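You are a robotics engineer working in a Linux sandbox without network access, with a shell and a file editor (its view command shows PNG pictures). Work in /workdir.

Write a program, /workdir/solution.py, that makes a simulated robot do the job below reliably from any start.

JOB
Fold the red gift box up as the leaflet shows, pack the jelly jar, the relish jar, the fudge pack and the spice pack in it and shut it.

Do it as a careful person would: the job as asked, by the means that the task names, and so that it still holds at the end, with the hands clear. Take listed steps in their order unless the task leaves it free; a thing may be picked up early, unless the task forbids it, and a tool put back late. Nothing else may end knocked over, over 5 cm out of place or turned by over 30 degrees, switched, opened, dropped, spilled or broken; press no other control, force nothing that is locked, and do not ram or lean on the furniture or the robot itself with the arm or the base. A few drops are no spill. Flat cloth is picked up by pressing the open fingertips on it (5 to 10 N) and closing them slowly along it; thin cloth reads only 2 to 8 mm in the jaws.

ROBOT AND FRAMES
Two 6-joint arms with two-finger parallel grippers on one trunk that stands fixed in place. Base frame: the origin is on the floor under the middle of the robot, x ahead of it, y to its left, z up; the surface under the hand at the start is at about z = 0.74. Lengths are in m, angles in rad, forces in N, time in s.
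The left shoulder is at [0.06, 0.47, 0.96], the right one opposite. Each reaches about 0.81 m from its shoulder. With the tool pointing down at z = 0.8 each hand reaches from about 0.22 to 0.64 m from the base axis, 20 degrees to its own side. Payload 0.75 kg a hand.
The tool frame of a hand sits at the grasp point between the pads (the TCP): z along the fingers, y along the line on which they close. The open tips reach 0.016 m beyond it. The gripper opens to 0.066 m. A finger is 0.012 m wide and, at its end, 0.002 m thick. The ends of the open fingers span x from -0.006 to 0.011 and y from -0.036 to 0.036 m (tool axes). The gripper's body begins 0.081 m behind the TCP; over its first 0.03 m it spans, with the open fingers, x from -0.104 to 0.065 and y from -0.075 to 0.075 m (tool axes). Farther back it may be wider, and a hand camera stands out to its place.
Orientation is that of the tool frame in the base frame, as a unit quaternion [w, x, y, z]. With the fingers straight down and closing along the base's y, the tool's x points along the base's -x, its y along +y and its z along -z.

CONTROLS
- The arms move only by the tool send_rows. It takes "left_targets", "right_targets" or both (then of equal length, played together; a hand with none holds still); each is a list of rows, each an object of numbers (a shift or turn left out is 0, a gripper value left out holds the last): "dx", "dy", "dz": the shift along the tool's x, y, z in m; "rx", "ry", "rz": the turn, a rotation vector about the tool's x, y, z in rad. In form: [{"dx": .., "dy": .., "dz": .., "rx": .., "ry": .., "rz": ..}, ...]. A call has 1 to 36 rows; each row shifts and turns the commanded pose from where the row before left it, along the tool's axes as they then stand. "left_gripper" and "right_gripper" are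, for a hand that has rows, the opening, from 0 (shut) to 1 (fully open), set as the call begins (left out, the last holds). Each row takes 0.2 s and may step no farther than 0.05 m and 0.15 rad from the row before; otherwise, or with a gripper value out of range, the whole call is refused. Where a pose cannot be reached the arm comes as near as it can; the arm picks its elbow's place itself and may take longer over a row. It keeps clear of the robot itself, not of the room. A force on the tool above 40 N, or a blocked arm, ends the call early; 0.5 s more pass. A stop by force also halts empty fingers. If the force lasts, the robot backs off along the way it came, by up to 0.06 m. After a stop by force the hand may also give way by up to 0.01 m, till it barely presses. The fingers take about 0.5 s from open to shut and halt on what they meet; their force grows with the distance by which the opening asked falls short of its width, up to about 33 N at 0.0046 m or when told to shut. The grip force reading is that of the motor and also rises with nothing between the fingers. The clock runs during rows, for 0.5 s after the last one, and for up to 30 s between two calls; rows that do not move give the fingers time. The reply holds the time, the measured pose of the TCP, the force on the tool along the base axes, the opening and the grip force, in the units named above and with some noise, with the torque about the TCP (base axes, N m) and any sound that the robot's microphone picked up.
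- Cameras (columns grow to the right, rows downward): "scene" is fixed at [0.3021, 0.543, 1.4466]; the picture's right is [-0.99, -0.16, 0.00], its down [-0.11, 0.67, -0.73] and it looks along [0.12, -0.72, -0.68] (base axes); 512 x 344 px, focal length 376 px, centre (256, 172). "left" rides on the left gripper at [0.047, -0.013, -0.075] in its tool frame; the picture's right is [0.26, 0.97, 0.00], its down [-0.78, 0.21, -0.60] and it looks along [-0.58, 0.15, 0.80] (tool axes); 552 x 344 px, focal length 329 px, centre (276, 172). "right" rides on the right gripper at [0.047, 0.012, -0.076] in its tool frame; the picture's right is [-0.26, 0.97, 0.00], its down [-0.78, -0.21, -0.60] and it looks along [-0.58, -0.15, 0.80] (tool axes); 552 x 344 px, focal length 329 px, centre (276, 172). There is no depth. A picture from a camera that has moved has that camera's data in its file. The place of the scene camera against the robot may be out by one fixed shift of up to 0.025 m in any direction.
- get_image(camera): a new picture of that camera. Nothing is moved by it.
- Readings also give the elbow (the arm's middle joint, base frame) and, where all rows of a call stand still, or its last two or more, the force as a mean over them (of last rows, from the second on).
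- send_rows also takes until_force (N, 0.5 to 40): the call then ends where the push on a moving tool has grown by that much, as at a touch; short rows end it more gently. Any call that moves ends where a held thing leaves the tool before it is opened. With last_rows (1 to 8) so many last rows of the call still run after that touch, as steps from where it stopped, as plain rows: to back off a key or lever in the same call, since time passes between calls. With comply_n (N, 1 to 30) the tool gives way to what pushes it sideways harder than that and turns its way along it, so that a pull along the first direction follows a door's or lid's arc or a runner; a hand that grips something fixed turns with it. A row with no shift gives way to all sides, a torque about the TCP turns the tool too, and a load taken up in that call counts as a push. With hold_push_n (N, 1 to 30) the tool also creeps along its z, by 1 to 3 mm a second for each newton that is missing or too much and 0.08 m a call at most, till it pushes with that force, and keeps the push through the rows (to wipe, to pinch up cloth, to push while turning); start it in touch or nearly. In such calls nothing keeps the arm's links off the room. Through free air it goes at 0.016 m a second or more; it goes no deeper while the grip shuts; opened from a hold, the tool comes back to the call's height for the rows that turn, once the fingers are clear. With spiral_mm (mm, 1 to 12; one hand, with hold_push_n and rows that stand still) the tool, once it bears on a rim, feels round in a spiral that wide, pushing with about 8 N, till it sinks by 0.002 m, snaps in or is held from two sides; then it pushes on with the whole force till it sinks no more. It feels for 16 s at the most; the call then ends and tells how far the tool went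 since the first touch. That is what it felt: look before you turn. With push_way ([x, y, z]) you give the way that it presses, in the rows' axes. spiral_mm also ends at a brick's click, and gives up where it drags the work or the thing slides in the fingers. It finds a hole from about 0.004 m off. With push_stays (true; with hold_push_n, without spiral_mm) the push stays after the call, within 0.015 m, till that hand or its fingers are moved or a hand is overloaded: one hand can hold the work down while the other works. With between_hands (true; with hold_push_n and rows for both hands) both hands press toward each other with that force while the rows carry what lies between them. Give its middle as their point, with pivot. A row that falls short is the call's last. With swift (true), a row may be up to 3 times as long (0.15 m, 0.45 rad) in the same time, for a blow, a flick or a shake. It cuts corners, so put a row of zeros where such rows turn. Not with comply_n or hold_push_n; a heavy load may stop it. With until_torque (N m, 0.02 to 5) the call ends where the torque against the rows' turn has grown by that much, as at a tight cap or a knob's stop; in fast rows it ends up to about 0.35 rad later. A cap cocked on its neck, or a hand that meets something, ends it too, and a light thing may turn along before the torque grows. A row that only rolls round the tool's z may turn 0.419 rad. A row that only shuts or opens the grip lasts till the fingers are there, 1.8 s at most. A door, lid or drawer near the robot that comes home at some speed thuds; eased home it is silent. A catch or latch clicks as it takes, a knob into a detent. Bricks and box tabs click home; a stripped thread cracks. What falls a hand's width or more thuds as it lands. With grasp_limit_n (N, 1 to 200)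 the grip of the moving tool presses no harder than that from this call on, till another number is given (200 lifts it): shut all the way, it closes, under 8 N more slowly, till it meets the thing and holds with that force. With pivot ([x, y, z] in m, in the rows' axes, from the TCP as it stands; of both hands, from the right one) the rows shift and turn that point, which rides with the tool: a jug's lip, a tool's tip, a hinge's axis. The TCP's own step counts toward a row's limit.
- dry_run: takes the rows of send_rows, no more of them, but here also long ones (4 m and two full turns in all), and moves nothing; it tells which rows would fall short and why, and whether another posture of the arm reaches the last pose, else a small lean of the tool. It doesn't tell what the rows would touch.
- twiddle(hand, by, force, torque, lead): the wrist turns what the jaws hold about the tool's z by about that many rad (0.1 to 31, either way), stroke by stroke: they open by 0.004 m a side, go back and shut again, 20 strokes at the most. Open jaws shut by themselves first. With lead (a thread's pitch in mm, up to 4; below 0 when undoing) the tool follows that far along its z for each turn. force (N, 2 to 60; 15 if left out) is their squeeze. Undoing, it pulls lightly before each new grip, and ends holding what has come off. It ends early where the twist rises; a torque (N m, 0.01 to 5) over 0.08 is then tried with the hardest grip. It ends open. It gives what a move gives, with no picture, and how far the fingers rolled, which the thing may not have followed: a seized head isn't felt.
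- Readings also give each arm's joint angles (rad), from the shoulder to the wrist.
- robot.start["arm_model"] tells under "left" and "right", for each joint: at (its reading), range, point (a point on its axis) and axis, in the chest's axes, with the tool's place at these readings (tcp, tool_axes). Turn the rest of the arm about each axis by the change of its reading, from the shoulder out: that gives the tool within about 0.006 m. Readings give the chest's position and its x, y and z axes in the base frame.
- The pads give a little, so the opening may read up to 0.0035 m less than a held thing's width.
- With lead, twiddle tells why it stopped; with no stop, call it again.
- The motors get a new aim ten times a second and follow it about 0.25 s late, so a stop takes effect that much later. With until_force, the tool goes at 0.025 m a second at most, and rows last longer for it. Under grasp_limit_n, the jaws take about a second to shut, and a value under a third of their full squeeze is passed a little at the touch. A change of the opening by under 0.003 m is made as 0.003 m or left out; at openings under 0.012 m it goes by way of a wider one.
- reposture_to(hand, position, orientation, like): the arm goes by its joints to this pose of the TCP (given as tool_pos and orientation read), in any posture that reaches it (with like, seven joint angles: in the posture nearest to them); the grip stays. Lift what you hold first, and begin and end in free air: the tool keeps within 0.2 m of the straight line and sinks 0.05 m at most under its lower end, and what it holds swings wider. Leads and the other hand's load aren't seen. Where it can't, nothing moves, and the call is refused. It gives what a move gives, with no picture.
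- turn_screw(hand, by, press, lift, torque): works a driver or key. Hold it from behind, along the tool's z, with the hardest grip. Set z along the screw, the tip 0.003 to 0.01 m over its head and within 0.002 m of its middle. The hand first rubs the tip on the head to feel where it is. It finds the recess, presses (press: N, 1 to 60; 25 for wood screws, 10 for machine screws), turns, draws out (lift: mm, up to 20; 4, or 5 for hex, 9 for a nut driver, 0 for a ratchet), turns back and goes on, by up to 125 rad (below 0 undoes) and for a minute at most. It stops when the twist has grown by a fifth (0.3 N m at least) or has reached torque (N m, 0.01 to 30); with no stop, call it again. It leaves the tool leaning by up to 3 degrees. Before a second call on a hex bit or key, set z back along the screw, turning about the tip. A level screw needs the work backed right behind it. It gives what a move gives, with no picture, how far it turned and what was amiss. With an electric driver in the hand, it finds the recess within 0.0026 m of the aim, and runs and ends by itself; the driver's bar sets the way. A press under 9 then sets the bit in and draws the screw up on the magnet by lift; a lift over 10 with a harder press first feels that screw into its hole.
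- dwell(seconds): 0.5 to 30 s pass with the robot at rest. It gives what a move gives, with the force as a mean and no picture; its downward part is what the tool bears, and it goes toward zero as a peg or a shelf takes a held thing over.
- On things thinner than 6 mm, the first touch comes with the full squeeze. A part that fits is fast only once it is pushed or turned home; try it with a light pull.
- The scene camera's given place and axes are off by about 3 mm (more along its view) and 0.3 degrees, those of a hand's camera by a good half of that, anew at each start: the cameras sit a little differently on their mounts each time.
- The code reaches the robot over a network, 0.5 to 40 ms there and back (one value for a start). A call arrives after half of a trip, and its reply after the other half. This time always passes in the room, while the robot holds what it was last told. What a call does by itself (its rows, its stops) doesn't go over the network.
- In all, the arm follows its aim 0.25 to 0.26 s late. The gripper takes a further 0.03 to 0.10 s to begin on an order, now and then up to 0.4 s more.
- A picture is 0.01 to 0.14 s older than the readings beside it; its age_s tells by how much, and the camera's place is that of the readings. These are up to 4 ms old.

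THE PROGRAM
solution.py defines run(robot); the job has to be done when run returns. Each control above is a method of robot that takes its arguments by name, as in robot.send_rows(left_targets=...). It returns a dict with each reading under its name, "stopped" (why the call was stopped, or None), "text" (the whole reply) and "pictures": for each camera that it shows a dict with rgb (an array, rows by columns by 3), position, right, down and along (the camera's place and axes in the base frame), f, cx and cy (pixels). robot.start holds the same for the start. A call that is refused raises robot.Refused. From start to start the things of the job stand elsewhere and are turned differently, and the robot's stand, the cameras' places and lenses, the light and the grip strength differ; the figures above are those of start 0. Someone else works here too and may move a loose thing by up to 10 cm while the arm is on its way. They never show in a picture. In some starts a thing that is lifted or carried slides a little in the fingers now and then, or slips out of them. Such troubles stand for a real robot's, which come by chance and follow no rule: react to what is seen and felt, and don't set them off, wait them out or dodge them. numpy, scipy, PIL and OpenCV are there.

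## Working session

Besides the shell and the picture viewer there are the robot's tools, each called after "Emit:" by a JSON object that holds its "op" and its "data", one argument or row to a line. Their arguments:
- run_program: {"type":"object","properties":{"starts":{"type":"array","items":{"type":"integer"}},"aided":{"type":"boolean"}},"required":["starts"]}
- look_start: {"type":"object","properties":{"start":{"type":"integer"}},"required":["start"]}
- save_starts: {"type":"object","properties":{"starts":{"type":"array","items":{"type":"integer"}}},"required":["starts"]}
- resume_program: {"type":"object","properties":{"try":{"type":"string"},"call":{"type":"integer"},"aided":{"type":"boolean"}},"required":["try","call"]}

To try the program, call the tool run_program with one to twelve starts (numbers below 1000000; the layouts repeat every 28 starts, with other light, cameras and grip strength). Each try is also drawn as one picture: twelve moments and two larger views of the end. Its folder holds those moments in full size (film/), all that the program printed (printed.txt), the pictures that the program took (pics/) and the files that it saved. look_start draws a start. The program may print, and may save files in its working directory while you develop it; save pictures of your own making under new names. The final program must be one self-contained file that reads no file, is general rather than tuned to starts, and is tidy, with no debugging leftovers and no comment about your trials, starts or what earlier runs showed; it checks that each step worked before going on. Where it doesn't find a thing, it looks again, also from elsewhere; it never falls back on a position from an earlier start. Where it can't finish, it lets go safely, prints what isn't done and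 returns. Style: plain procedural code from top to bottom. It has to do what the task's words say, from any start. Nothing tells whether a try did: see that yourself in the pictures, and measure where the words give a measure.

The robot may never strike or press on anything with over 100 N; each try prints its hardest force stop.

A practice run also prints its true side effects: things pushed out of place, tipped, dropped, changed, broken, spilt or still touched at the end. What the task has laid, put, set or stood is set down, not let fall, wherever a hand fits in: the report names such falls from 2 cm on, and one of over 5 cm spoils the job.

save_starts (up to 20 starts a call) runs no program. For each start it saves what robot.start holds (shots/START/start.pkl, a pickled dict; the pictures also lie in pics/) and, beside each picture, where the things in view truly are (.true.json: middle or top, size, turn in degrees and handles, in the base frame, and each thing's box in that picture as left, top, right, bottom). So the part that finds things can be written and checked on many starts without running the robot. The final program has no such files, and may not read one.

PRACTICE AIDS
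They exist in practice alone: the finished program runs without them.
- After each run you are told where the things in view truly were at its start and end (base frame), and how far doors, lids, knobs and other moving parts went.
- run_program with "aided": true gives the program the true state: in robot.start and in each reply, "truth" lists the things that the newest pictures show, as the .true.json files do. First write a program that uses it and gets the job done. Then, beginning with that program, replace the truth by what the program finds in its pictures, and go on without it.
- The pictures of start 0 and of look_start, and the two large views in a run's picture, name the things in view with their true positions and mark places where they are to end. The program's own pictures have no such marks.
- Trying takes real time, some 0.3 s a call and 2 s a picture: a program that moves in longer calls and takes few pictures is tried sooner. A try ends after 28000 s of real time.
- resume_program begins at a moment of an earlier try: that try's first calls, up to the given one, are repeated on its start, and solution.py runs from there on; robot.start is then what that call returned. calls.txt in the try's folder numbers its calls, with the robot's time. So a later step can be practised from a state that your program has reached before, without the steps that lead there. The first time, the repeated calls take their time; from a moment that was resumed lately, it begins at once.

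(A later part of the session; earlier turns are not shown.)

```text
Stopped: the left hand cannot reach [0.74 0.27 0.86]. Not done: pack the jars and the packs; shut the lid.

start 20: the program ran to its end; ended at 559 s after 316 calls; force stops 0; side effects: none; picture: runs/054_start20/film.png
truly, at the start (base frame, m): red gift box middle [0.293, 0.033, 0.741], turned -117.0 degrees; jelly jar middle [0.374, 0.302, 0.76], turned 106.0 degrees; red gift box inside top [0.297, 0.031, 0.743], turned -117.0 degrees; relish jar middle [0.582, -0.219, 0.76], turned -102.0 degrees; fudge pack middle [0.504, 0.347, 0.75], turned 53.0 degrees; spice pack middle [0.4, -0.242, 0.75], turned 0.0 degrees; red gift box left wall top middle [0.37, 0.182, 0.741], turned to 0.0 degrees (shut 90.0, open 0.0); red gift box left inner wall middle [0.386, 0.213, 0.741], turned to 0.0 degrees (shut 90.0, open 0.0); red gift box left outer wall middle [0.353, 0.15, 0.741], turned to 0.0 degrees (shut 90.0, open 0.0); red gift box left front ear middle [0.265, 0.187, 0.741], turned to -0.0 degrees (shut 90.0, open 0.0); red gift box left back ear middle [0.435, 0.1, 0.741], turned to 0.0 degrees (shut 90.0, open 0.0); red gift box right back ear middle [0.322, -0.12, 0.741], turned to 0.0 degrees (shut 90.0, open 0.0); red gift box right lid wing middle [0.414, -0.154, 0.741], turned to 0.0 degrees (shut 90.0, open 0.0); red gift box right outer wall middle [0.234, -0.083, 0.741], turned to 0.0 degrees (shut 90.0, open 0.0); red gift box right wall top middle [0.217, -0.115, 0.741], turned to 0.0 degrees (shut 90.0, open 0.0); red gift box right inner wall middle [0.201, -0.147, 0.741], turned to 0.0 degrees (shut 90.0, open 0.0)
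truly, at the end (base frame, m): red gift box middle [0.441, -0.01, 0.741], turned -102.0 degrees; jelly jar middle [0.503, 0.319, 0.76], turned 89.0 degrees; red gift box inside top [0.445, -0.011, 0.743], turned -102.0 degrees; relish jar middle [0.582, -0.219, 0.76], turned -102.0 degrees; fudge pack middle [0.498, 0.366, 0.75], turned 39.0 degrees; spice pack middle [0.664, -0.239, 0.75], turned -4.0 degrees; red gift box right lid wing middle [0.478, -0.132, 0.87], turned to 0.1 degrees (shut 90.0, open 0.0); red gift box right wall top middle [0.421, -0.103, 0.807], turned to 81.1 degrees (shut 90.0, open 0.0); red gift box right outer wall middle [0.42, -0.106, 0.774], turned to 89.6 degrees (shut 90.0, open 0.0); red gift box left wall top middle [0.461, 0.083, 0.807], turned to 82.6 degrees (shut 90.0, open 0.0); red gift box left outer wall middle [0.462, 0.086, 0.774], turned to 89.6 degrees (shut 90.0, open 0.0); red gift box left inner wall middle [0.46, 0.079, 0.775], turned to 96.7 degrees (shut 90.0, open 0.0); red gift box left lid wing middle [0.526, 0.086, 0.87], turned to -0.5 degrees (shut 90.0, open 0.0); red gift box front wall middle [0.378, 0.004, 0.774], turned to 89.3 degrees (shut 90.0, open 0.0); red gift box tuck flap middle [0.501, -0.023, 0.96], turned to -0.0 degrees (shut 90.0, open 0.0); red gift box lid middle [0.502, -0.023, 0.869], turned to 0.1 degrees (shut 90.0, open 0.0)
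truly, parts that move: red gift box left wall top turns from 90 (shut) to 0 (open) degrees: 0 at the start, -0.3 to 98.7 on the way, 82.6 at the end; red gift box left inner wall turns from 90 (shut) to 0 (open) degrees: 0 at the start, -0.1 to 111.1 on the way, 96.7 at the end; red gift box left outer wall turns from 90 (shut) to 0 (open) degrees: 0 at the start, -0.1 to 90.4 on the way, 89.6 at the end; red gift box left front ear turns from 90 (shut) to 0 (open) degrees: -0 at the start, -25.9 to 156.2 on the way, 89.6 at the end; red gift box left back ear turns from 90 (shut) to 0 (open) degrees: 0 at the start, -29.6 to 145.8 on the way, 89.6 at the end; red gift box right back ear turns from 90 (shut) to 0 (open) degrees: 0 at the start, -1.1 to 153.2 on the way, 89.6 at the end; red gift box right lid wing turns from 90 (shut) to 0 (open) degrees: 0 at the start, 0 to 0.2 on the way, 0.1 at the end; red gift box right outer wall turns from 90 (shut) to 0 (open) degrees: 0 at the start, -0.1 to 90.4 on the way, 89.6 at the end
Stopped: the jelly jar cannot be packed. Not done: pack the jars and the packs; shut the lid.

start 21: the program ran to its end; ended at 825 s after 483 calls; force stops 0; side effects: none; picture: runs/054_start21/film.png
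truly, at the start (base frame, m): red gift box middle [0.279, 0.031, 0.741], turned -105.0 degrees; jelly jar middle [0.477, 0.209, 0.76], turned 74.0 degrees; red gift box inside top [0.283, 0.03, 0.743], turned -105.0 degrees; relish jar middle [0.553, -0.199, 0.76], turned 84.0 degrees; fudge pack middle [0.539, 0.305, 0.75], turned 157.0 degrees; spice pack middle [0.637, -0.253, 0.75], turned 87.0 degrees; red gift box right lid wing middle [0.436, -0.127, 0.741], turned to 0.0 degrees (shut 90.0, open 0.0); red gift box left outer wall middle [0.313, 0.157, 0.741], turned to 0.0 degrees (shut 90.0, open 0.0); red gift box right outer wall middle [0.245, -0.096, 0.741], turned to 0.0 degrees (shut 90.0, open 0.0); red gift box left wall top middle [0.323, 0.192, 0.741], turned to 0.0 degrees (shut 90.0, open 0.0); red gift box left back ear middle [0.403, 0.125, 0.741], turned to 0.0 degrees (shut 90.0, open 0.0); red gift box lid middle [0.464, -0.019, 0.741], turned to -0.0 degrees (shut 90.0, open 0.0); red gift box left inner wall middle [0.332, 0.226, 0.741], turned to 0.0 degrees (shut 90.0, open 0.0); red gift box back wall middle [0.372, 0.005, 0.741], turned to -0.0 degrees (shut 90.0, open 0.0); red gift box left front ear middle [0.22, 0.175, 0.741], turned to -0.0 degrees (shut 90.0, open 0.0); red gift box tuck flap middle [0.552, -0.043, 0.741], turned to -0.0 degrees (shut 90.0, open 0.0)
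truly, at the end (base frame, m): red gift box middle [0.418, 0.003, 0.741], turned -90.0 degrees; red gift box left wall top middle [0.418, 0.098, 0.807], turned to 79.0 degrees (shut 90.0, open 0.0); red gift box right wall top middle [0.419, -0.092, 0.807], turned to 81.7 degrees (shut 90.0, open 0.0); red gift box left outer wall middle [0.418, 0.101, 0.774], turned to 89.7 degrees (shut 90.0, open 0.0); red gift box left inner wall middle [0.418, 0.094, 0.776], turned to 100.3 degrees (shut 90.0, open 0.0); red gift box right outer wall middle [0.419, -0.096, 0.774], turned to 89.6 degrees (shut 90.0, open 0.0); red gift box right inner wall middle [0.419, -0.089, 0.775], turned to 97.6 degrees (shut 90.0, open 0.0); red gift box front wall middle [0.354, 0.002, 0.774], turned to 89.2 degrees (shut 90.0, open 0.0); red gift box lid middle [0.419, 0.003, 0.804], turned to 90.9 degrees (shut 90.0, open 0.0); red gift box back wall middle [0.482, 0.003, 0.774], turned to 91.2 degrees (shut 90.0, open 0.0)
truly, parts that move: red gift box right lid wing turns from 90 (shut) to 0 (open) degrees: 0 at the start, 0 to 152.8 on the way, 91.1 at the end; red gift box left outer wall turns from 90 (shut) to 0 (open) degrees: 0 at the start, -0.1 to 90.4 on the way, 89.7 at the end; red gift box right outer wall turns from 90 (shut) to 0 (open) degrees: 0 at the start, -0.1 to 90.4 on the way, 89.6 at the end; red gift box left wall top turns from 90 (shut) to 0 (open) degrees: 0 at the start, -0.3 to 86 on the way, 79 at the end; red gift box left back ear turns from 90 (shut) to 0 (open) degrees: 0 at the start, -22.3 to 152.3 on the way, 89.6 at the end; red gift box lid turns from 90 (shut) to 0 (open) degrees: -0 at the start, -5.2 to 90.9 on the way, 90.9 at the end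; red gift box left inner wall turns from 90 (shut) to 0 (open) degrees: 0 at the start, 0 to 110 on the way, 100.3 at the end; red gift box back wall turns from 90 (shut) to 0 (open) degrees: -0 at the start, -0 to 138.2 on the way, 91.2 at the end
The box is folded, packed and shut.

start 22: the program ran to its end; ended at 137 s after 96 calls; force stops 0; side effects: none; picture: runs/054_start22/film.png
truly, at the start (base frame, m): red gift box middle [0.334, -0.049, 0.741], turned -116.0 degrees; jelly jar middle [0.302, 0.185, 0.76], turned -68.0 degrees; red gift box inside top [0.338, -0.05, 0.743], turned -116.0 degrees; relish jar middle [0.377, -0.347, 0.76], turned -2.0 degrees; fudge pack middle [0.538, 0.181, 0.75], turned -61.0 degrees; spice pack middle [0.494, -0.364, 0.75], turned -172.0 degrees; red gift box left outer wall middle [0.392, 0.069, 0.741], turned to 0.0 degrees (shut 90.0, open 0.0); red gift box left front ear middle [0.303, 0.104, 0.741], turned to -0.0 degrees (shut 90.0, open 0.0); red gift box left wall top middle [0.407, 0.102, 0.741], turned to 0.0 degrees (shut 90.0, open 0.0); red gift box left inner wall middle [0.423, 0.133, 0.741], turned to 0.0 degrees (shut 90.0, open 0.0); red gift box front wall middle [0.248, -0.006, 0.741], turned to 0.0 degrees (shut 90.0, open 0.0); red gift box left back ear middle [0.474, 0.021, 0.741], turned to 0.0 degrees (shut 90.0, open 0.0); red gift box right lid wing middle [0.459, -0.233, 0.741], turned to 0.0 degrees (shut 90.0, open 0.0); red gift box right back ear middle [0.366, -0.201, 0.741], turned to 0.0 degrees (shut 90.0, open 0.0); red gift box back wall middle [0.421, -0.091, 0.741], turned to -0.0 degrees (shut 90.0, open 0.0); red gift box right inner wall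 middle [0.246, -0.23, 0.741], turned to 0.0 degrees (shut 90.0, open 0.0)
truly, at the end (base frame, m): red gift box middle [0.288, -0.017, 0.742], turned -97.0 degrees; jelly jar middle [0.678, 0.241, 0.76], turned -58.0 degrees; red gift box inside top [0.292, -0.017, 0.743], turned -97.0 degrees; relish jar middle [0.566, -0.344, 0.76], turned -9.0 degrees; fudge pack middle [0.594, 0.235, 0.75], turned 1.0 degrees; spice pack middle [0.494, -0.364, 0.75], turned -172.0 degrees; red gift box right inner wall middle [0.264, -0.218, 0.742], turned to 0.0 degrees (shut 90.0, open 0.0); red gift box left inner wall middle [0.311, 0.184, 0.742], turned to 0.0 degrees (shut 90.0, open 0.0); red gift box right wall top middle [0.268, -0.183, 0.741], turned to 0.0 degrees (shut 90.0, open 0.0); red gift box left wall top middle [0.307, 0.149, 0.741], turned to 0.0 degrees (shut 90.0, open 0.0); red gift box right outer wall middle [0.272, -0.147, 0.742], turned to -0.0 degrees (shut 90.0, open 0.0); red gift box right back ear middle [0.368, -0.151, 0.742], turned to 0.0 degrees (shut 90.0, open 0.0); red gift box left outer wall middle [0.303, 0.113, 0.742], turned to -0.0 degrees (shut 90.0, open 0.0); red gift box left front ear middle [0.207, 0.117, 0.742], turned to 0.0 degrees (shut 90.0, open 0.0); red gift box right front ear middle [0.179, -0.129, 0.742], turned to 0.0 degrees (shut 90.0, open 0.0); red gift box left back ear middle [0.395, 0.085, 0.764], turned to 50.1 degrees (shut 90.0, open 0.0)
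truly, parts that move: red gift box left outer wall turns from 90 (shut) to 0 (open) degrees: 0 at the start, 0 to 0 on the way, -0 at the end; red gift box left front ear turns from 90 (shut) to 0 (open) degrees: -0 at the start, -0 to -0 on the way, 0 at the end; red gift box left wall top turns from 90 (shut) to 0 (open) degrees: 0 at the start, 0 to 0 on the way, 0 at the end; red gift box left inner wall turns from 90 (shut) to 0 (open) degrees: 0 at the start, 0 to 0 on the way, 0 at the end; red gift box front wall turns from 90 (shut) to 0 (open) degrees: 0 at the start, 0 to 0 on the way, 0 at the end; red gift box left back ear turns from 90 (shut) to 0 (open) degrees: 0 at the start, 0 to 103.6 on the way, 50.1 at the end; red gift box right lid wing turns from 90 (shut) to 0 (open) degrees: 0 at the start, 0 to 0.2 on the way, 0.2 at the end; red gift box right back ear turns from 90 (shut) to 0 (open) degrees: 0 at the start, 0 to 0.1 on the way, 0 at the end
Stopped: the left hand cannot reach [0.41 0.15 0.84]. Not done: fold the box; pack the jars and the packs; shut the lid.
```

```bash
cd /workdir; cat src/e_items.py
```

```text
# ---------------------------------------------------------------- handling the jars and packs

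PAD = np.array([0.0038, 0, 0.008])
SLOTS = {'jelly jar': (0.031, 0.031), 'relish jar': (0.031, -0.031), 'fudge pack': (-0.027, 0.03), 'spice pack': (-0.027, -0.03)}


def hand_for(name):
    return min(HANDS, key=lambda hand: bearing(hand, items[name]['place'])[1] - 0.08 * SIDE[hand] * np.sign(SLOTS[name][1]))


def item_grip(name, place, heading, tilt, back):
    """The pose that holds a thing standing at a place. The tool leans along the heading; its back is turned by `back`."""
    R = yawed(heading) @ lean('left', tilt, 0, back)
    return place + [0, 0, 0.022 if 'jar' in name else 0.013] - R @ PAD, R


def eyeing(grip):
    """The pose from which the hand's camera has the thing of this grip in full view."""
    return raised(shifted(grip, grip[1] @ [0.025, 0, -0.06]), 0.012)


def opening_for(name):
    return min(FULL_GAP, SIZES[name][1] + 0.022)


def box_points(placed):
    return np.vstack([EDGES[name][:, :3] @ placed[name][0].T + placed[name][1] for name in PANELS])


def obstacles(name):
    """Points on all that a hand with this thing must keep clear of."""
    card = box_points(box_panels())
    points = [table['leaflet'], card[card[:, 2] > TABLE + 0.02]]
    for other, item in items.items():
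        if other != name:
            top = grid(np.array([0, 0, SIZES[other][2]]), 0.036, 0.006)
            points.append(item['place'] + top[outside(other, top, item['yaw']) < 0.002])
    return np.vstack(points)


def clearance(pose, opening, points):
    """Roughly how far the fingers and the gripper's body are from the nearest of some points."""
    x, y, z = ((points - pose[0]) @ pose[1]).T
    back = TIP[2] - z
    parts = ([-back, back - 0.1, np.abs(x - 0.002) - 0.007 - 0.33 * back, np.abs(y) - opening / 2 - 0.002 - np.minimum(0.4 * back, 0.026)],
             [0.09 - back, np.abs(x) - 0.036, np.abs(y) - 0.078],
             [0.09 - back, back - 0.12, np.abs(x - 0.048) - 0.018, np.abs(y) - 0.028],
             [0.112 - back, back - 0.17, np.abs(x + 0.07) - 0.04, np.abs(y) - 0.025])
    return min(np.max(part, 0).min() for part in parts)


def grip_merit(hand, name, place, heading, tilt, back, points):
    """The room round a grip, up to what is enough; None if it is out of reach."""
    pose = item_grip(name, place, heading, tilt, back)
    for q in (posture(hand, other) for other in (raised(pose, 0.08), raised(eyeing(pose), 0.02), drawn_back(pose, -0.01))):
        if q is None or q[5] < 0.25 or abs(q[6]) > 2.85:
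            return None
    return min([0.015] + [clearance(other, opening_for(name), points) for other in (pose, raised(pose, 0.04), raised(pose, 0.08), eyeing(pose))])


def best_grip(hand, name, place, yaw, tilts, back):
    """(merit, heading, tilt) of the best grip of a thing at a place; None if there is none. With no yaw, any heading will do."""
    points, straight, found = obstacles(name), bearing(hand, place)[0] + SIDE[hand] * 25, []
    if yaw is None:
        headings = [straight + SIDE[hand] * more for more in (0, 20, -20, 40, -40, 60, 80)]
    else:
        headings = [straight + (yaw - straight + 90) % 180 - 90 + more for more in ((0, 180) if back else (0, 12, -12))]
    for tilt in tilts:
        for heading in headings:
            merit = grip_merit(hand, name, place, heading, tilt, back, points)
            if merit is not None:
                found.append((merit - 0.0002 * len(found), heading, tilt))
                if merit > 0.012:
                    return found[-1]
    return max(found, default=None)


def grip_in_place(hand, name, tilts, back):
    return best_grip(hand, name, items[name]['place'], None if 'jar' in name else items[name]['yaw'], tilts, back)


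def seek_item(robot, name):
    """Finds a thing that is not where it was thought to be, looking from one place after another."""
    views = []
    for count, place in enumerate(LOOKOUTS):
        views += views_from(robot, [place]) + [take_view(robot, 'scene')]
        found = locate(views, name, items[name]['place'], 0.14) or count and locate(views, name, np.array([0.48, 0, TABLE]), 0.55)
        say('  sought %s %s' % (name, found and found['place']))  #dev
        if found:
            items[name] = found
            return
    raise Stuck(f'the {name} is not to be found')


def see_item(robot, hand, name, around, span=0.035):
    return locate([take_view(robot, hand)], name, around, span)


def wide_of_box(hand, pose):
    """The pose, moved out so far that the hand can pass the lid and its wings if they stand."""
    return shifted(pose, [-0.01, SIDE[hand] * max(0, 0.27 - SIDE[hand] * pose[0][1]) * (box['angles']['back'] > 45), 0])


def reach_over(robot, hand, pose, opening):
    """Takes the empty hand to a pose over the table."""
    if arm[OTHER[hand]]['goal'][0][0] > 0.45:
        go_back(robot, OTHER[hand])
    travel(robot, {hand: wide_of_box(hand, raised(pose, 0.02))}, {hand: opening}, 0.10)
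    move(robot, hand, [pose] * 2)


def go_back(robot, hand):
    travel(robot, {hand: wide_of_box(hand, raised(arm[hand]['goal'], 0.01))})
    go_home(robot, hand, 0.11)


def holds(hand, name):
    return abs(gap(hand) - SIZES[name][1]) < 0.012


def pick(robot, hand, name, heading, tilt, back):
    """Looks at the thing from close above and takes it. True if it is in the hand; else its place is found anew."""
    item = items[name]
    above = eyeing(item_grip(name, item['place'], heading, tilt, back))
    reach_over(robot, hand, above, opening_for(name))
    seen = see_item(robot, hand, name, item['place'])
    if seen:
        items[name], twist = seen, 0 if 'jar' in name else (seen['yaw'] - item['yaw'] + 90) % 180 - 90
        grip = item_grip(name, seen['place'], heading + twist, tilt, back)
        if np.linalg.norm(seen['place'] - item['place']) > 0.015 or abs(twist) > 12 or posture(hand, grip) is None:
            return False
        move(robot, hand, [raised(grip, 0.04), grip, grip], step=0.012)
        if true_pose(hand)[0][2] < grip[0][2] + 0.008:
            move(robot, hand, [grip] * 5, 0, grasp_limit_n=18)
            say('  took ' + name, hand)  #dev
            if holds(hand, name):
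                return True
        move(robot, hand, [grip] * 2 + [above], FULL_GAP, grasp_limit_n=200)
    go_back(robot, hand)
    seek_item(robot, name)
    return False


def carry(robot, hand, name, poses):
    return drive(robot, {hand: poses}, carrying=True) and holds(hand, name)


def set_down(robot, hand, name, pose, height):
    """Lowers the held thing until it stands, lets it go and rises. True if it was held to the last."""
    move(robot, hand, [raised(pose, 0.012)], step=0.015)
    move(robot, hand, [pose, pose], step=0.004)
    say('  down', hand)  #dev
    pose, held = arm[hand]['goal'], holds(hand, name)
    move(robot, hand, [pose] * 3, SIZES[name][1] + 0.008, grasp_limit_n=200)
    move(robot, hand, [raised(pose, height)], step=0.015)
    anchor(hand)
    return held


def recover(robot, hand, name):
    """After a carry that was stopped: puts down what is still held, and finds the thing again."""
    if holds(hand, name):
        p, R = arm[hand]['goal']
        set_down(robot, hand, name, (np.array([p[0], p[1], TABLE + 0.03]), R), 0.09)
    move(robot, hand, [arm[hand]['goal']], FULL_GAP, grasp_limit_n=200)
    go_back(robot, hand)
    seek_item(robot, name)


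def draw_nearer(robot, hand, name):
    """Slides a thing that can't be gripped where it lies nearer, under the pressed fingertips."""
    top = items[name]['place'] + [0, 0, SIZES[name][2]]
    pull = 0.06 * unit([0.3, SIDE[hand] * table[hand][0], top[2]] - top)
    reach_over(robot, hand, raised(fingertips_on(hand, top), 0.04), 0)
    move(robot, hand, [fingertips_on(hand, top)] * 3, step=0.008, push=DOWN * 4)
    move(robot, hand, [fingertips_on(hand, top + pull)] * 2, step=0.008, push=DOWN * 5)
    move(robot, hand, [raised(arm[hand]['goal'], 0.07)], FULL_GAP, 0.015)
    say('  drew ' + name, hand)  #dev
    go_back(robot, hand)
    seek_item(robot, name)


def shift_item(robot, hand, name, spot):
    """Stands a thing on another spot of the table, or at least gets nearer to doing so."""
    for tilt in (5, 12, 19, 26, 33):
        start, end = grip_in_place(hand, name, [tilt], 0), best_grip(hand, name, spot, None, [tilt], 0)
        if start and end and (min(start[0], end[0]) > 0.003 or tilt == 33):
            break
    else:
        draw_nearer(robot, hand, name)
        return
    if not pick(robot, hand, name, start[1], tilt, 0):
        return
    lifted, pose = raised(arm[hand]['goal'], 0.05), item_grip(name, spot, end[1], tilt, 0)
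    if not carry(robot, hand, name, through(hand, [lifted, wide_of_box(hand, lifted), raised(pose, 0.05)], 0.025)):
        recover(robot, hand, name)
        return
    set_down(robot, hand, name, pose, 0.045)
    move(robot, hand, [eyeing(pose)] * 2)
    items[name] = see_item(robot, hand, name, spot) or dict(place=spot, yaw=end[1])


def room_from_work(name, spots):
    """How far a thing at each of these spots is from where the blank and the hands will sweep the table, and from behind the box."""
    x, w = spots[:, 0], np.abs(spots[:, 1])
    swept = np.vstack([box_points(placements(box['origin'] + (FLAT_PLACE - box['origin']) * share, yawed((1 - share) * box_yaw()), {}))
                       for share in np.linspace(0, 1, 9)])
    rooms = [np.maximum(x - (0.565 if 'jar' in name else 0.545), w - 0.305), np.maximum(x - 0.46, w - 0.40), w - 0.16,
             cKDTree(swept).query(spots)[0] - 0.005]
    return np.min(rooms, 0) - (0.025 if 'jar' in name else 0.035)


def parking_spot(hand, name):
    """A spot out of the way that is on the table, within reach and clear of the leaflet and the other things."""
    spots = grid(np.array([0.55, SIDE[hand] * 0.32, TABLE]), 0.13, 0.005).reshape(-1, 3)
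    w, distance, (used, edge) = np.abs(spots[:, 1]), bearing(hand, spots)[1], table[hand]
    rooms = [room_from_work(name, spots), 2 * (edge - 0.025 - w), 0.66 - distance, cKDTree(table['leaflet']).query(spots)[0] - 0.05]
    rooms += [np.linalg.norm(spots - item['place'], axis=1) - 0.068 for other, item in items.items() if other != name]
    merit = np.minimum(np.min(rooms, 0), 0.008) - 0.02 * np.maximum(w - used, 0) - 0.01 * distance
    return spots[merit.argmax()]


def clear_table(robot):
    """Stands the jars and packs out of the way of the folding."""
    for _ in range(14):
        in_the_way = [name for name in items if room_from_work(name, items[name]['place'][None])[0] < -0.006]
        if not in_the_way:
            return
        name = max(in_the_way, key=lambda name: items[name]['place'][0])
        hand = hand_for(name)
        shift_item(robot, hand, name, parking_spot(hand, name))
    raise Stuck('the things cannot be put out of the way')


def in_the_box(place):
    return (np.abs(box['axes'].T @ (place - box['origin']))[:2] < [0.058, 0.085]).all()


def put_in(robot, hand, name, tilt):
    """Carries the held thing round to its slot in the box and sets it down there."""
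    slot = box['origin'] + box['axes'] @ [*SLOTS[name], CARD]
    pose = item_grip(name, slot, box_yaw() + SIDE[hand] * 4 * ('jar' in name), tilt, 180)
    above, lifted = raised(pose, 0.08), raised(arm[hand]['goal'], 0.05)
    aside = np.array([0.40, SIDE[hand] * 0.26, lifted[0][2]]), lifted[1]
    beside = shifted(above, box_way(hand, [-0.02, 0.15, 0]))
    if not (carry(robot, hand, name, through(hand, [lifted, wide_of_box(hand, lifted), aside], 0.025)) and carry(robot, hand, name, swing(hand, beside) + [beside])):
        recover(robot, hand, name)
        return
    expected = slot + beside[0] - pose[0] + true_pose(hand)[0] - beside[0]
    held = see_item(robot, hand, name, expected, 0.02)
    if held:
        pose = shifted(pose, box['axes'][:, 0] * (box['axes'][:, 0] @ (expected - held['place'])))
    say('  in hand %s' % (held and np.round((held['place'] - expected) * 1000, 1),))  #dev
    if not carry(robot, hand, name, through(hand, [shifted(raised(pose, 0.08), box_way(hand, [-0.01, 0, 0])), raised(pose, 0.08)], 0.025)):
        recover(robot, hand, name)
        return
    placed = set_down(robot, hand, name, pose, 0.08)
    seen = see_item(robot, hand, name, slot)
    move(robot, hand, [beside])
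    if seen or placed:
        items[name] = seen or dict(place=slot, yaw=box_yaw())
    else:
        seek_item(robot, name)


def pack(robot, name):
    """Packs one thing. The hand holds it with the camera ahead, so that the hand's back clears the lid."""
    tilt = 28 if 'jar' in name else 4
    for _ in range(7):
        if in_the_box(items[name]['place']):
            return
        hand = hand_for(name)
        grip = grip_in_place(hand, name, [tilt], 180)
        if not grip or grip[0] < 0.002:
            shift_item(robot, hand, name, np.array([0.42, SIDE[hand] * 0.225, TABLE]))
        elif pick(robot, hand, name, grip[1], tilt, 180):
            put_in(robot, hand, name, tilt)
    if not in_the_box(items[name]['place']):
        raise Stuck(f'the {name} cannot be packed')


def pack_all(robot):
    for name in SIZES:
        square_up(robot, WORK_PLACE, on_wall, 1.7)
        pack(robot, name)
        find_box(robot)
        mark(name)  #dev
```

```bash
cd /workdir; sed -n '/== step2/,$p' runs/054_start15/dev.txt | cut -c1-250; echo ======; sed -n '/== step2/,$p' runs/054_start18/dev.txt | cut -c1-250; echo ======;  sed -n '/== step2/,$p' runs/054_start20/dev.txt | cut -c1-250
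```

```text
355 581s == step2  | 431 10 741 y4 t0
   item 358 jelly jar 0.39 None [636. 262. 760.] 0
366 592s   sought jelly jar [0.634 0.256 0.74 ]  | 431 10 741 y4 t0
   item 369 jelly jar 0.40 None [636. 262. 760.] 0
377 603s   sought jelly jar [0.628 0.256 0.74 ]  | 431 10 741 y4 t0
   item 380 jelly jar 0.59 [-2.1 -3.9  0. ] [636. 262. 760.] 0
382 612s   took jelly jar [226.1 231.   15.2] g41.8 [-13.   4.   4.]  | 431 10 741 y4 t0
385 618s   down [ 16.5 218.7  14.9] g41.8 [-7.  6.  8.]  | 431 10 741 y4 t0
   item 389 jelly jar 0.85 [-2.1 -1.9  0. ] [428. 230. 760.] 0
   item 393 jelly jar 1.00 [ 1.9 -1.9  0. ] [428. 230. 760.] 0
395 635s   took jelly jar [ 19.7 217.5  14.7] g41.8 [-5.  4.  7.]  | 431 10 741 y4 t0
   item 398 jelly jar 0.72 [-1.2 -0.6  0. ] [425. 191. 843.] 0
398 638s   in hand [-4.  1.  0.]  | 431 10 741 y4 t0
401 644s   down [39.  32.4 18.5] g41.8 [-10.  12.  10.]  | 431 10 741 y4 t0
   item 404 jelly jar 0.94 [-0.6 -0.8  0. ] [461.  45. 763.] 0
   see 410 find_box share 0.89 err [-1.5 -1.2  0.8] li+7
410 655s == jelly jar  | 431 10 741 y4 t0
   item 413 relish jar 0.37 None [ -8400.   1600. -59980.] 0
419 667s   sought relish jar [ 0.423 -0.384  0.74 ]  | 431 10 741 y4 t0
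   item 422 relish jar 0.34 None [ -8400.   1600. -59980.] 0
428 680s   sought relish jar [ 0.42  -0.387  0.74 ]  | 431 10 741 y4 t0
   item 431 relish jar 0.34 None [ -8400.   1600. -59980.] 0
437 694s   sought relish jar [ 0.423 -0.387  0.74 ]  | 431 10 741 y4 t0
   item 440 relish jar 0.32 None [ -8400.   1600. -59980.] 0
446 707s   sought relish jar [ 0.423 -0.387  0.74 ]  | 431 10 741 y4 t0
   item 449 relish jar 0.35 None [ -8400.   1600. -59980.] 0
455 720s   sought relish jar [ 0.423 -0.387  0.74 ]  | 431 10 741 y4 t0
   item 458 relish jar 0.33 None [ -8400.   1600. -59980.] 0
464 733s   sought relish jar [ 0.423 -0.387  0.74 ]  | 431 10 741 y4 t0
   item 467 relish jar 0.34 None [ -8400.   1600. -59980.] 0
473 746s   sought relish jar [ 0.423 -0.387  0.74 ]  | 431 10 741 y4 t0
475 748s END  | 431 10 741 y4 t0
======
310 536s == step2  | 431 -1 741 y1 t0
   item 313 jelly jar 0.93 [ 1.2 -4.3  0. ] [647. 247. 760.] 0
315 549s   took jelly jar [221.9 239.1  16.6] g42.1 [-12.   4.   3.]  | 431 -1 741 y1 t0
   ! call 316 ['pack', 'put_in', 'carry'] ['stopped in row 11 (left hand): the held thing left the tool; the commanded pose is now the measured one']
325 564s   sought jelly jar 0  | 431 -1 741 y1 t0
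329 566s   sought jelly jar None  | 431 -1 741 y1 t0
333 569s   sought jelly jar [0.757 0.214 0.74 ]  | 431 -1 741 y1 t0
335 576s END  | 431 -1 741 y1 t0
======
288 490s == step2  | 425 7 741 y1 t0
   item 291 jelly jar 0.57 [156.  -88.2   0. ] [503. 319. 760.] 0
   item 294 jelly jar 0.64 [ 137.  -104.2    0. ] [503. 319. 760.] 0
   item 298 jelly jar 0.66 [157.  -87.2   0. ] [503. 319. 760.] 0
   item 301 jelly jar 0.63 [ 137.  -106.2    0. ] [503. 319. 760.] 0
   item 305 jelly jar 0.65 [158.  -87.2   0. ] [503. 319. 760.] 0
   item 308 jelly jar 0.64 [ 137.  -106.2    0. ] [503. 319. 760.] 0
   item 312 jelly jar 0.65 [157.  -87.2   0. ] [503. 319. 760.] 0
316 559s END  | 441 -10 741 y-12 t0
```

```bash
cd /workdir; sed -n '1,/== step1/p' runs/054_start15/dev.txt | cut -c1-230; echo ======; sed -n '1,/== step1/p' runs/054_start18/dev.txt | cut -c1-200; echo ======;  sed -n '1,/== step1/p' runs/054_start20/dev.txt | cut -c1-200; echo =====; cut -c1-200 runs/054_start22/dev.txt
```

```text
bias [-2.9 -2.1  0. ] -0.92 cpu 7.0 items [ 2.9 -4.9  0. ] [-3.1 -1.9  0. ] [ -67.1 -533.9   80. ] [-2.1  0.1  1. ]
table [0.235 0.5  ] [0.399 0.5  ] leaflet [ 0.56  -0.465  0.74 ] scene [ 0.5  2.7  6.5  0.5 -0.1 -2.3]
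    [ 14.  -2.   2.  -7. -11. -21.] [ 0.2 -1.3  0.1  1.4  0.1  0.5]
    [-17.  -3.   5.  14.  32. -30.] [ 0.9  0.3 -0.7  0.5 -0.4 -0.2]
35 31s == step0  | 276 -62 741 y7 t0
   item 38 jelly jar 0.61 [3.9 6.1 0. ] [513. 196. 760.] 0
   item 42 jelly jar 0.55 None [502. 168. 760.] 0
50 51s   sought jelly jar [0.499 0.164 0.74 ]  | 276 -62 741 y7 t0
   item 53 jelly jar 0.71 [-3.1 -2.9  0. ] [502. 168. 760.] 0
55 60s   took jelly jar [251.7 199.3  16.7] g42.2 [-7.  6.  5.]  | 276 -62 741 y7 t0
58 66s   down [396.8 278.1  16.8] g42.2 [-13.   4.   8.]  | 276 -62 741 y7 t0
   item 62 jelly jar 0.62 [-2.1 -3.9  0. ] [636. 262. 760.] 0
   item 69 relish jar 0.96 [-5.1 -1.9  0. ] [ 432. -245.  760.] 0
71 84s   took relish jar [131.3 198.5  13.3] g42.2 [1. 1. 5.]  | 276 -62 741 y7 t0
74 89s   down [107.9 381.9  13.4] g42.2 [ 2. -1.  5.]  | 276 -62 741 y7 t0
   ! call 75 ['shift_item', 'set_down', 'move'] ['heard: crash']
   item 78 relish jar 0.43 None [ -8400.   1600. -59980.] 0
   item 81 spice pack 0.94 [-4.1  2.1 -2. ] [ 404. -325.  750.] 0
83 102s   took spice pack [ 96.5 276.3   6.4] g35.0 [1. 1. 5.]  | 276 -62 741 y7 t0
86 108s   down [287.  310.6   6.2] g34.7 [-11.  -3.  10.]  | 276 -62 741 y7 t0
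   item 90 spice pack 0.90 [-4.1 -2.9 -3. ] [ 596. -336.  750.] 0
90 112s == step1  | 276 -62 741 y7 t0
======
bias [ 0.8 -1.7  0. ] 0.13 cpu 7.8 items [-0.8 -3.3  0. ] [2.2 0.7 0. ] [ 0.2 -1.3  0. ] [0.2 0.7 0. ]
table [0.246 0.5  ] [0.351 0.38 ] leaflet [ 0.66 -0.17  0.74] scene [ 9.8 -7.1  3.8  0.3 -1.4  1.3]
    [ 7.  0. -5. -7. -9. 72.] [ 0.   0.2 -0.5 -1.1 -0.  -0.5]
    [  7.   2.  -2. -31.  -1.  -1.] [ 0.9  1.4  0.2 -0.7  1.2 -0.3]
22 21s == step0  | 300 -69 741 y-8 t0
   item 25 jelly jar 0.95 [-0.8 -2.3  0. ] [582. 146. 760.] 0
27 37s   took jelly jar [251.6 250.4  12.1] g42.1 [-18.  12.   3.]  | 300 -69 741 y-8 t0
30 42s   down [303.3 358.9  15.5] g42.1 [ 4. -2.  3.]  | 300 -69 741 y-8 t0
   item 34 jelly jar 0.89 [ 0.2 -2.3  0. ] [647. 247. 760.] 0
   item 37 fudge pack 0.96 [ 1.2 -1.3  0. ] [566. 249. 750.] 0
39 56s   took fudge pack [221.8 350.3   6. ] g35.2 [-14.   5.   4.]  | 300 -69 741 y-8 t0
42 62s   down [238.8 404.4   6.8] g35.2 [-7.  2.  4.]  | 300 -69 741 y-8 t0
   item 46 fudge pack 0.95 [ 1.2 -1.3  1. ] [590. 300. 750.] 0
   item 53 relish jar 0.92 [-5.8  2.7  0. ] [ 405. -350.  760.] 0
55 79s   took relish jar [136.4 262.4  11.9] g42.0 [ 1. -0.  6.]  | 300 -69 741 y-8 t0
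58 84s   down [229.4 250.7  11.8] g42.0 [-6. -1.  7.]  | 300 -69 741 y-8 t0
   item 62 relish jar 0.81 [-4.8  1.7  0. ] [ 498. -349.  760.] 0
62 89s == step1  | 300 -69 741 y-8 t0
======
bias [ 2.  -3.8  0. ] -0.53 cpu 7.5 items [ 263.  -103.2    0. ] [ 1.  -2.2  0. ] [ 1.  -1.2  1. ] [-3.  -0.2  0. ]
table [0.342 0.5  ] [0.246 0.33 ] leaflet [0.66 0.23 0.74] scene [  0.5 -11.8  16.3  -0.4   0.1  -1.8]
    [  2.  -1.   4.  25. -37. -66.] [ 1.4  0.4 -1.1 -0.   1.6  0.2]
    [-19.   1.   2.  17.  11.  38.] [0.3 0.7 0.4 0.2 0.1 0. ]
22 20s == step0  | 293 33 741 y-27 t0
   item 25 spice pack 0.93 [-4.   0.8  0. ] [ 400. -242.  750.] 0
27 35s   took spice pack [219.9 197.2   5.6] g34.8 [-3. -4.  4.]  | 293 33 741 y-27 t0
30 42s   down [451.9  74.7   4.6] g34.8 [-21. -10.   8.]  | 293 33 741 y-27 t0
   item 34 spice pack 0.90 [-6.  -3.2  1. ] [ 664. -239.  750.] 0
34 45s == step1  | 293 33 741 y-27 t0
=====
bias [-2.6  1.   0. ] 0.12 cpu 7.9 items [-2.4  0.   0. ] [-2.4 -2.   0. ] [-1.4 -2.   1. ] [0.6 0.  1. ]
table [0.235 0.5  ] [0.363 0.42 ] leaflet [0.64 0.09 0.74] scene [-8.1  8.2 11.6  1.9  0.8  0.6]
    [  9.   3.   4. -29.  -0. -17.] [-0.6  0.3 -0.5  0.2 -0.8  0. ]
    [ -3.   3.   1.  19.   5. -22.] [ 0.5  1.   1.1 -1.5  1.  -0.4]
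22 20s == step0  | 334 -49 741 y-26 t0
   item 25 fudge pack 0.97 [-0.4 -1.   1. ] [538. 181. 750.] 0
27 36s   took fudge pack [ 81.  292.1   4.5] g35.2 [-8.  4.  3.]  | 334 -49 741 y-26 t0
30 42s   down [109.  367.1   4.8] g35.2 [ 0. -0.  5.]  | 334 -49 741 y-26 t0
   item 34 fudge pack 0.89 [-1.4 -1.  -1. ] [594. 235. 750.] 0
   item 41 relish jar 0.92 [-0.4  0.   0. ] [ 377. -347.  760.] 0
43 59s   took relish jar [166.8 250.3  16.7] g42.0 [4. 2. 6.]  | 334 -49 741 y-26 t0
46 64s   down [335.  164.   16.6] g42.0 [-10.  -3.   9.]  | 334 -49 741 y-26 t0
   item 50 relish jar 0.96 [0.6 0.  0. ] [ 566. -344.  760.] 0
   item 55 jelly jar 0.95 [-3.4 -1.   0. ] [302. 185. 760.] 0
57 81s   took jelly jar [-131.3  196.6    9.7] g42.0 [-2.  2.  2.]  | 334 -49 741 y-26 t0
60 89s   down [181.1 409.9   8.4] g42.0 [-10.   3.   8.]  | 334 -49 741 y-26 t0
   item 64 jelly jar 0.89 [-5.4 -1.   0. ] [678. 241. 760.] 0
64 93s == step1  | 334 -49 741 y-26 t0
   see 69 find_box share 0.94 err [-0.5 -0.7  0.1] 
   see 79 find_box share 0.95 err [-1.1 -1.1 -0.2] 
79 110s   dragged  | 295 3 742 y-4 t0
79 110s == flat  | 295 3 742 y-4 t0
   see 84 look share 0.85 err [-0.8 -1.  -0.3] 
86 120s   butt [ 85.8 152.9  -1.2] g66.0 [-9. 18.  8.]  | 295 3 742 y-4 t0
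88 124s   up [89.8 80.1 58.9] g65.5 [-10.   8.   8.] lbe=104 | 297 4 742 y-5 t0
96 137s END lbe=50 | 288 -17 742 y-7 t0
```

```bash
cd /workdir; cat src/c_find.py
```

```text
# ---------------------------------------------------------------- finding the jars and packs

SIZES = {'jelly jar': (0.043, 0.043, 0.04), 'relish jar': (0.043, 0.043, 0.04),
         'fudge pack': (0.06, 0.036, 0.02), 'spice pack': (0.055, 0.036, 0.02)}
items = {}
table = {}


def outside(name, points, yaw):
    """How far points, given from a thing's middle, lie outside its footprint; below zero inside it."""
    if 'jar' in name:
        return np.linalg.norm(points[..., :2], axis=-1) - SIZES[name][0] / 2
    return (np.abs(points @ yawed(yaw))[..., :2] - np.array(SIZES[name][:2]) / 2).max(-1)


def bulky(mask, cell):
    """The patches of a mask that are too large for a jar or a pack."""
    _, labels, stats, _ = cv2.connectedComponentsWithStats(np.uint8(mask), connectivity=4)
    return (stats[:, cv2.CC_STAT_AREA] * cell ** 2 > 0.008)[labels] & (labels > 0)


def covered_by_others(view, name, points):
    """Whether the line of sight through a point meets another of the things."""
    rays, covered = points - view['place'], np.zeros(points.shape[:2], bool)
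    for other in set(items) - {name}:
        for height in TABLE + np.linspace(0, SIZES[other][2], 4):
            there = view['place'] + rays * (height - view['place'][2]) / rays[..., 2:]
            covered |= outside(other, there - items[other]['place'], items[other]['yaw']) < 0
    return covered


def colour_votes(views, name, points, cell):
    """From -1 to 1 at level points: whether the views show a small patch of the thing's colour there."""
    votes, weights, lettering = 0, 1e-6, disc(int(0.008 / cell) | 1)
    for view in views:
        green, pale = (cv2.morphologyEx(shown(view, colour, points), cv2.MORPH_CLOSE, lettering)
                       for colour in ((view['tint'] > 2 * PALE) & (view['red'] < -0.095), view['tint'] > PALE))
        patches = green if name == 'spice pack' else pale * (1 - cv2.dilate(green, lettering))
        paper = cv2.dilate(np.uint8(bulky(shown(view, (view['blue'] > WHITE) & (view['tint'] > PALE), points) > 0.7, cell)), disc(3)) > 0
        untold = paper | bulky((patches > 0.3) & ~paper, cell) | (len(views) > 1 and covered_by_others(view, name, points))
        weight = ~untold * (view['place'][2] - points[..., 2]) ** 2 / np.linalg.norm(points - view['place'], axis=-1) ** 3
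        seen = np.maximum(shown(view, np.ones_like(view['red']), points), patches)
        votes, weights = votes + weight * (2 * patches - seen), weights + weight * seen
    return np.float32(votes / np.maximum(weights, 0.3))


def shape_pattern(name, yaw, cell, eye):
    """Above zero on the thing's top and below zero round it. Its sides, as seen from an eye, are left out."""
    points = grid(np.zeros(3), 0.055, cell)
    inside = np.clip((-outside(name, points, yaw) - 0.002 * ('jar' in name)) / 0.008, 0, 1)
    beyond = np.min([outside(name, points + (points - eye) * depth / eye[2], yaw) for depth in np.linspace(0, 0.02, 3)], 0)
    around = np.clip(beyond / 0.008, 0, 1) * (beyond < 0.014)
    return np.float32(inside / inside.sum() - around / around.sum()) / 2


def locate(views, name, around, span):
    """Place and yaw of a thing whose foot is level with a point and within a span of it; None if the views don't show it."""
    close = len(views) == 1
    cell, level = 0.001 if close else 0.003, np.array([0, 0, SIZES[name][2] if close or 'jar' in name else 0.013])
    points = grid(around + level, span + 0.055, cell)
    votes = colour_votes(views, name, points, cell)
    yaws = [0] if 'jar' in name else range(0, 180, 3)
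    patterns = [shape_pattern(name, yaw, cell, views[0]['place'] - around - level if close else -DOWN) for yaw in yaws]
    scores = np.array([cv2.filter2D(votes, -1, pattern) for pattern in patterns])
    in_sight = np.array([cv2.filter2D(np.abs(votes), -1, np.abs(pattern)) for pattern in patterns])
    allowed = (scores > 0.55) & (np.abs(points - around)[..., :2].max(-1) < span) & (points[..., 0] > 0.25) & (points[..., 0] < 0.76)
    for other in items:
        if other != name:
            allowed &= outside(other, points - items[other]['place'], items[other]['yaw']) > 0.008
    k, i, j = np.unravel_index(np.where(allowed, scores - 0.8 * close * in_sight, -1).argmax(), scores.shape)
    DEV['score'] = scores[k, i, j] if allowed.any() else scores.max()  #dev
    return dict(place=points[i, j] - level, yaw=yaws[k]) if allowed.any() else None


def yellowness(views, place):
    """How yellow the side of a jar is in the view that shows it best: the relish is yellow, the jelly dark red."""
    side, most = place + [0, 0, 0.006] + 0.021 * np.array([yawed(a)[0] for a in range(0, 360, 10)]), 0
    for view in views:
        most = max(most, np.percentile(shown(view, -view['blue'], side), 90))
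    return most


def find_items(views):
    """Finds the four things on the table. True if the views show them all."""
    items.clear()
    for name in reversed(SIZES):
        found = locate(views, name, np.array([0.48, 0, TABLE]), 0.55)
        if not found:
            return False
        items[name] = found
    items['jelly jar'], items['relish jar'] = sorted((items['jelly jar'], items['relish jar']), key=lambda jar: yellowness(views, jar['place']))
    return True


def map_table(views):
    """Finds how far the table reaches to each side, and the foot of the leaflet at its back."""
    points = grid(np.array([0.5, 0, TABLE]), 0.6, 0.005)
    x, y = points[:, 0, 0], points[0, :, 1]
    bare, seen, steps, pairs = 0, 1e-6, 0, 1e-6
    for view in views:
        clear = shown(view, np.ones_like(view['red']), points) > 0.99
        bare, seen = bare + shown(view, view['tint'] < PALE, points), seen + clear
        if view['camera'] in HANDS:
            colour = np.log(cv2.blur(sample(view['rgb'], project(view, points)), (1, 9)) + 5)
            usable = cv2.erode(np.uint8(clear & (shown(view, view['red'], points) < 0.15)), np.ones((9, 5)))
            steps, pairs = steps + np.abs(np.roll(colour, 2, 1) - np.roll(colour, -2, 1)).max(2) * usable, pairs + usable
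    near = np.min([outside(name, points - item['place'], item['yaw']) for name, item in items.items()], 0)
    known = (pairs > 0.5) & (near > 0.015) & (points[..., 0] > 0.3) & (points[..., 0] < 0.72)
    edge = np.array([np.percentile(column[rows], 35) if rows.sum() > 8 else 1 for column, rows in zip((steps / pairs).T, known.T)])
    DEV['edge'] = y, edge  #dev
    for hand, side in SIDE.items():
        used = max([0.235] + [side * item['place'][1] for item in items.values()])
        table[hand] = used, min([0.5] + list(side * y[(side * y > used + 0.025) & (edge > 0.15)]))
    taken = (bare < 0.25 * seen) & (seen > 0.5) & (near > 0.015) & (points[..., 0] > 0.55) & (y > -table['right'][1]) & (y < table['left'][1])
    taken = cv2.morphologyEx(np.uint8(taken), cv2.MORPH_OPEN, np.ones((2, 3)))
    feet = np.array([[x[column.argmax()], across, TABLE] for column, across in zip(taken.T, y) if column.any()] + [[1.1, 0, TABLE]])
    table['leaflet'] = np.vstack([feet + [0.25 * height, 0, height] for height in np.arange(0, 0.25, 0.015)])


# ---------------------------------------------------------------- looking

SURVEY = [(0.33, 0.19, 1.00, -20, 0, 10), (0.27, 0.26, 0.96, -25, 30, 10), (0.41, 0.20, 0.91, 10, 35, -10), (0.36, 0.12, 0.88, 30, 15, 10),
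          (0.47, 0.13, 0.90, 15, 0, 135), (0.29, 0.22, 0.94, 25, -10, 130), (0.37, 0.30, 0.97, 15, -5, 5)]
LOOKOUTS = [(0.30, 0.27, 0.92, 5, 5, 45), (0.33, 0.30, 1.00, 5, 10, 25), (0.40, 0.32, 0.97, 20, -5, 5), (0.29, 0.30, 0.98, -20, 10, 30)]


def lookout(hand, x, w, z, *angles):
    return np.array([x, SIDE[hand] * w, z]), lean(hand, *angles)


def rest_pose(hand):
    return lookout(hand, *LOOKOUTS[0])


def views_from(robot, places, hands=HANDS):
    views = []
    for place in places:
        travel(robot, {hand: lookout(hand, *place) for hand in hands}, dict.fromkeys(hands, FULL_GAP), 0.14)
        views += [take_view(robot, hand) for hand in hands]
    return views


def survey(robot):
    """Finds the blank and, with it as a target, where the hands and the cameras truly are; then all the rest."""
    views = views_from(robot, SURVEY)
    for more in (LOOKOUTS, None):
        box.update(origin=np.array([0.3, 0, TABLE]), axes=np.eye(3), angles=dict.fromkeys(CREASES, 0))
        rough_box(views[:4], range(-60, 61, 2))
        fit_arms(views[:4], (40, 40, 25, 12))
        if fit_arms(views, (40, 25, 12, 8, 5, 4, 3)) > 0.55:
            break
        if not more:
            raise Stuck('the flat box is not to be found')
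        views = views_from(robot, SURVEY[:2] + more + SURVEY[2:])
    for hand in HANDS:
        anchor(hand)
        arm[hand]['goal'] = true_pose(hand)
    scene, blank = take_view(robot, 'scene'), dict(box)
    scene_error[:] = fit_box([scene], slack=(1e-5, 1e-5), camera_slack=(0.015, 0.005))[1]
    box.update(blank)
    if not find_items(views + [scene]) and not find_items(views_from(robot, LOOKOUTS) + [take_view(robot, 'scene')]):
        raise Stuck('not all four things are to be found')
    map_table(views + [scene])


def measure(views, doubtful):
    """Fits the box to the views, the doubtful creases at any angle. Gives the share of its rim that fits."""
    share = fit_box(views)[0]
    for name in doubtful:
        rough_crease(views, name)
    return fit_box(views, doubtful)[0] if doubtful else share


def look(robot, hands, *doubtful):
    """Follows the box with the scene camera and those of the given hands. Gives the creases' angles."""
    measure([take_view(robot, camera) for camera in ('scene', *hands)], doubtful)
    return box['angles']


def find_box(robot, *doubtful):
    """Finds the box, wherever it has got to, with both hands out of the way. Gives the creases' angles."""
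    expected = dict(box, angles=dict(box['angles']))
    for place in LOOKOUTS:
        views = views_from(robot, [place]) + [take_view(robot, 'scene')]
        for afresh in (False, True):
            box.update(expected, angles=dict(expected['angles']))
            if afresh:
                rough_box(views, range(-42, 43, 3))
            if measure([dict(view) for view in views], doubtful) > 0.55:
                return box['angles']
    raise Stuck('the box is not to be found in the shape that it should have')
```

```bash
cd /workdir; cat dev/rep.py; cat /tmp/w6.py; cat /tmp/v9.py
```

```text
"""Replays logged pictures through the vision code."""
import sys,glob,pickle,copy,time,numpy as np,cv2
from PIL import Image
exec(''.join(open(f).read() for f in sorted(glob.glob('/workdir/src/*.py'))))
np.set_printoptions(precision=2,suppress=True,linewidth=200)
out=print
class Rep:
    def __init__(s,run):
        s.d=sorted(glob.glob('/workdir/runs/'+run))[-1]; s.n=int(s.d.split('start')[-1]); s.L=pickle.load(open(s.d+'/log.pkl','rb'))
        s.start=pickle.load(open(s.d+'/start.pkl','rb')); s.i=0; TRUTH.clear()
    def get_image(s,camera=None):
        l=s.L[s.i]; s.i+=1; assert camera==l['cam'],(camera,l['cam'])
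        for h in HANDS:
            arm[h]['reading']=copy.deepcopy(l['arm'][h]['reading'])
        TRUTH.update(l['truth']); DEV['seen']=l['seen']
        return {'pictures':{camera:dict(l['pic'],rgb=cv2.imdecode(l['pic']['rgb'],1))}}
    def view(s,i): s.i=i; return take_view(s,s.L[i]['cam'])
    def index(s,call): return [l['n'] for l in s.L].index(call)
    def at(s,call,count=1):
        """the mind before the count pictures that end with this call, and those views"""
        i=s.index(call); recall(s.L[i-count+1]); return [s.view(k) for k in range(i-count+1,i+1)]
    def survey(s):
        global travel,anchor,map_table
        travel=lambda *a,**k:True; anchor=lambda h:None; m=map_table
        def keep(v): s.views=v; m(v)
        map_table=keep; set_up(s); scene_error[:]=0; wood.clear(); s.i=0; note(s.start)
        try: survey(s)
        finally: map_table=m
        return s.views
def overlay(view,placed=None):
    im=np.uint8(255*(np.clip(view['rgb'],0,255)/255)**.7); im[view['clear']<.5]//=2; im[view['clear']<.5,2]+=60
    pts,px,nr,pn=rim(view,placed or box_panels())
    for x,y in px: im[int(round(y)),int(round(x))]=(0,255,255)
    return cv2.copyMakeBorder(im,0,0,0,552-im.shape[1],cv2.BORDER_CONSTANT)
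def sheet(ims,cols=3,f='a'):
    ims=ims+[ims[0]*0]*(-len(ims)%cols); Image.fromarray(np.vstack([np.hstack(ims[i:i+cols]) for i in range(0,len(ims),cols)])).save('/workdir/v/%s.png'%f)
exec(open('/workdir/dev/rep.py').read())
r=Rep(sys.argv[1]); T=[]
out=lambda *a: None if a[0]=='   ' else T.append(' '.join(map(str,a)))
try:
    V=r.survey(); print(sys.argv[1],T[0],T[1][:60],{k[0]:v.round().tolist() for k,v in wood.items()})
except Exception as e: print(sys.argv[1],'FAIL',repr(e))
exec(open('/workdir/dev/rep.py').read())
r=Rep(sys.argv[1]); ims=[]
calls=[l['n'] for l in r.L if 'see_item' in l['by']]
if len(sys.argv)>2: calls=eval('calls['+sys.argv[2]+']')
for c in calls:
    v=r.at(c)[0]; name=min(SIZES,key=lambda n:np.linalg.norm(TRUTH[n]['centre']-true_pose(v['camera'])[0]))
    t=TRUTH[name]; foot=np.array(t['centre'])+DEV['bias'][0]-[0,0,SIZES[name][2]/2]
    found=locate([v],name,foot,0.035); print(c,name,found and item_error(name,found),round(float(DEV['score']),2))
    im=np.uint8(255*(np.clip(v['rgb'],0,255)/255)**.7); b=np.dstack([255*(v['tint']>PALE),255*((v['tint']>2*PALE)&(v['red']<-0.095)),255*(1-v['clear'])]).astype(np.uint8)
    s=SIZES[name]
    for z in (0,s[2]):
        P=foot+[0,0,z]+(np.array([yawed(a)[0] for a in range(0,360,15)])*s[0]/2 if 'jar' in name else np.array([[1,1,0],[1,-1,0],[-1,-1,0],[-1,1,0]])*np.array(s)/2@yawed(t['yaw']).T)
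        for x in (im,b): cv2.polylines(x,[np.int32(project(v,P))],True,(0,255,255),1)
    ims.append(cv2.resize(np.hstack([im[:,100:450],b[:,100:450]]),None,fx=0.7,fy=0.7))
sheet(ims,3)
```

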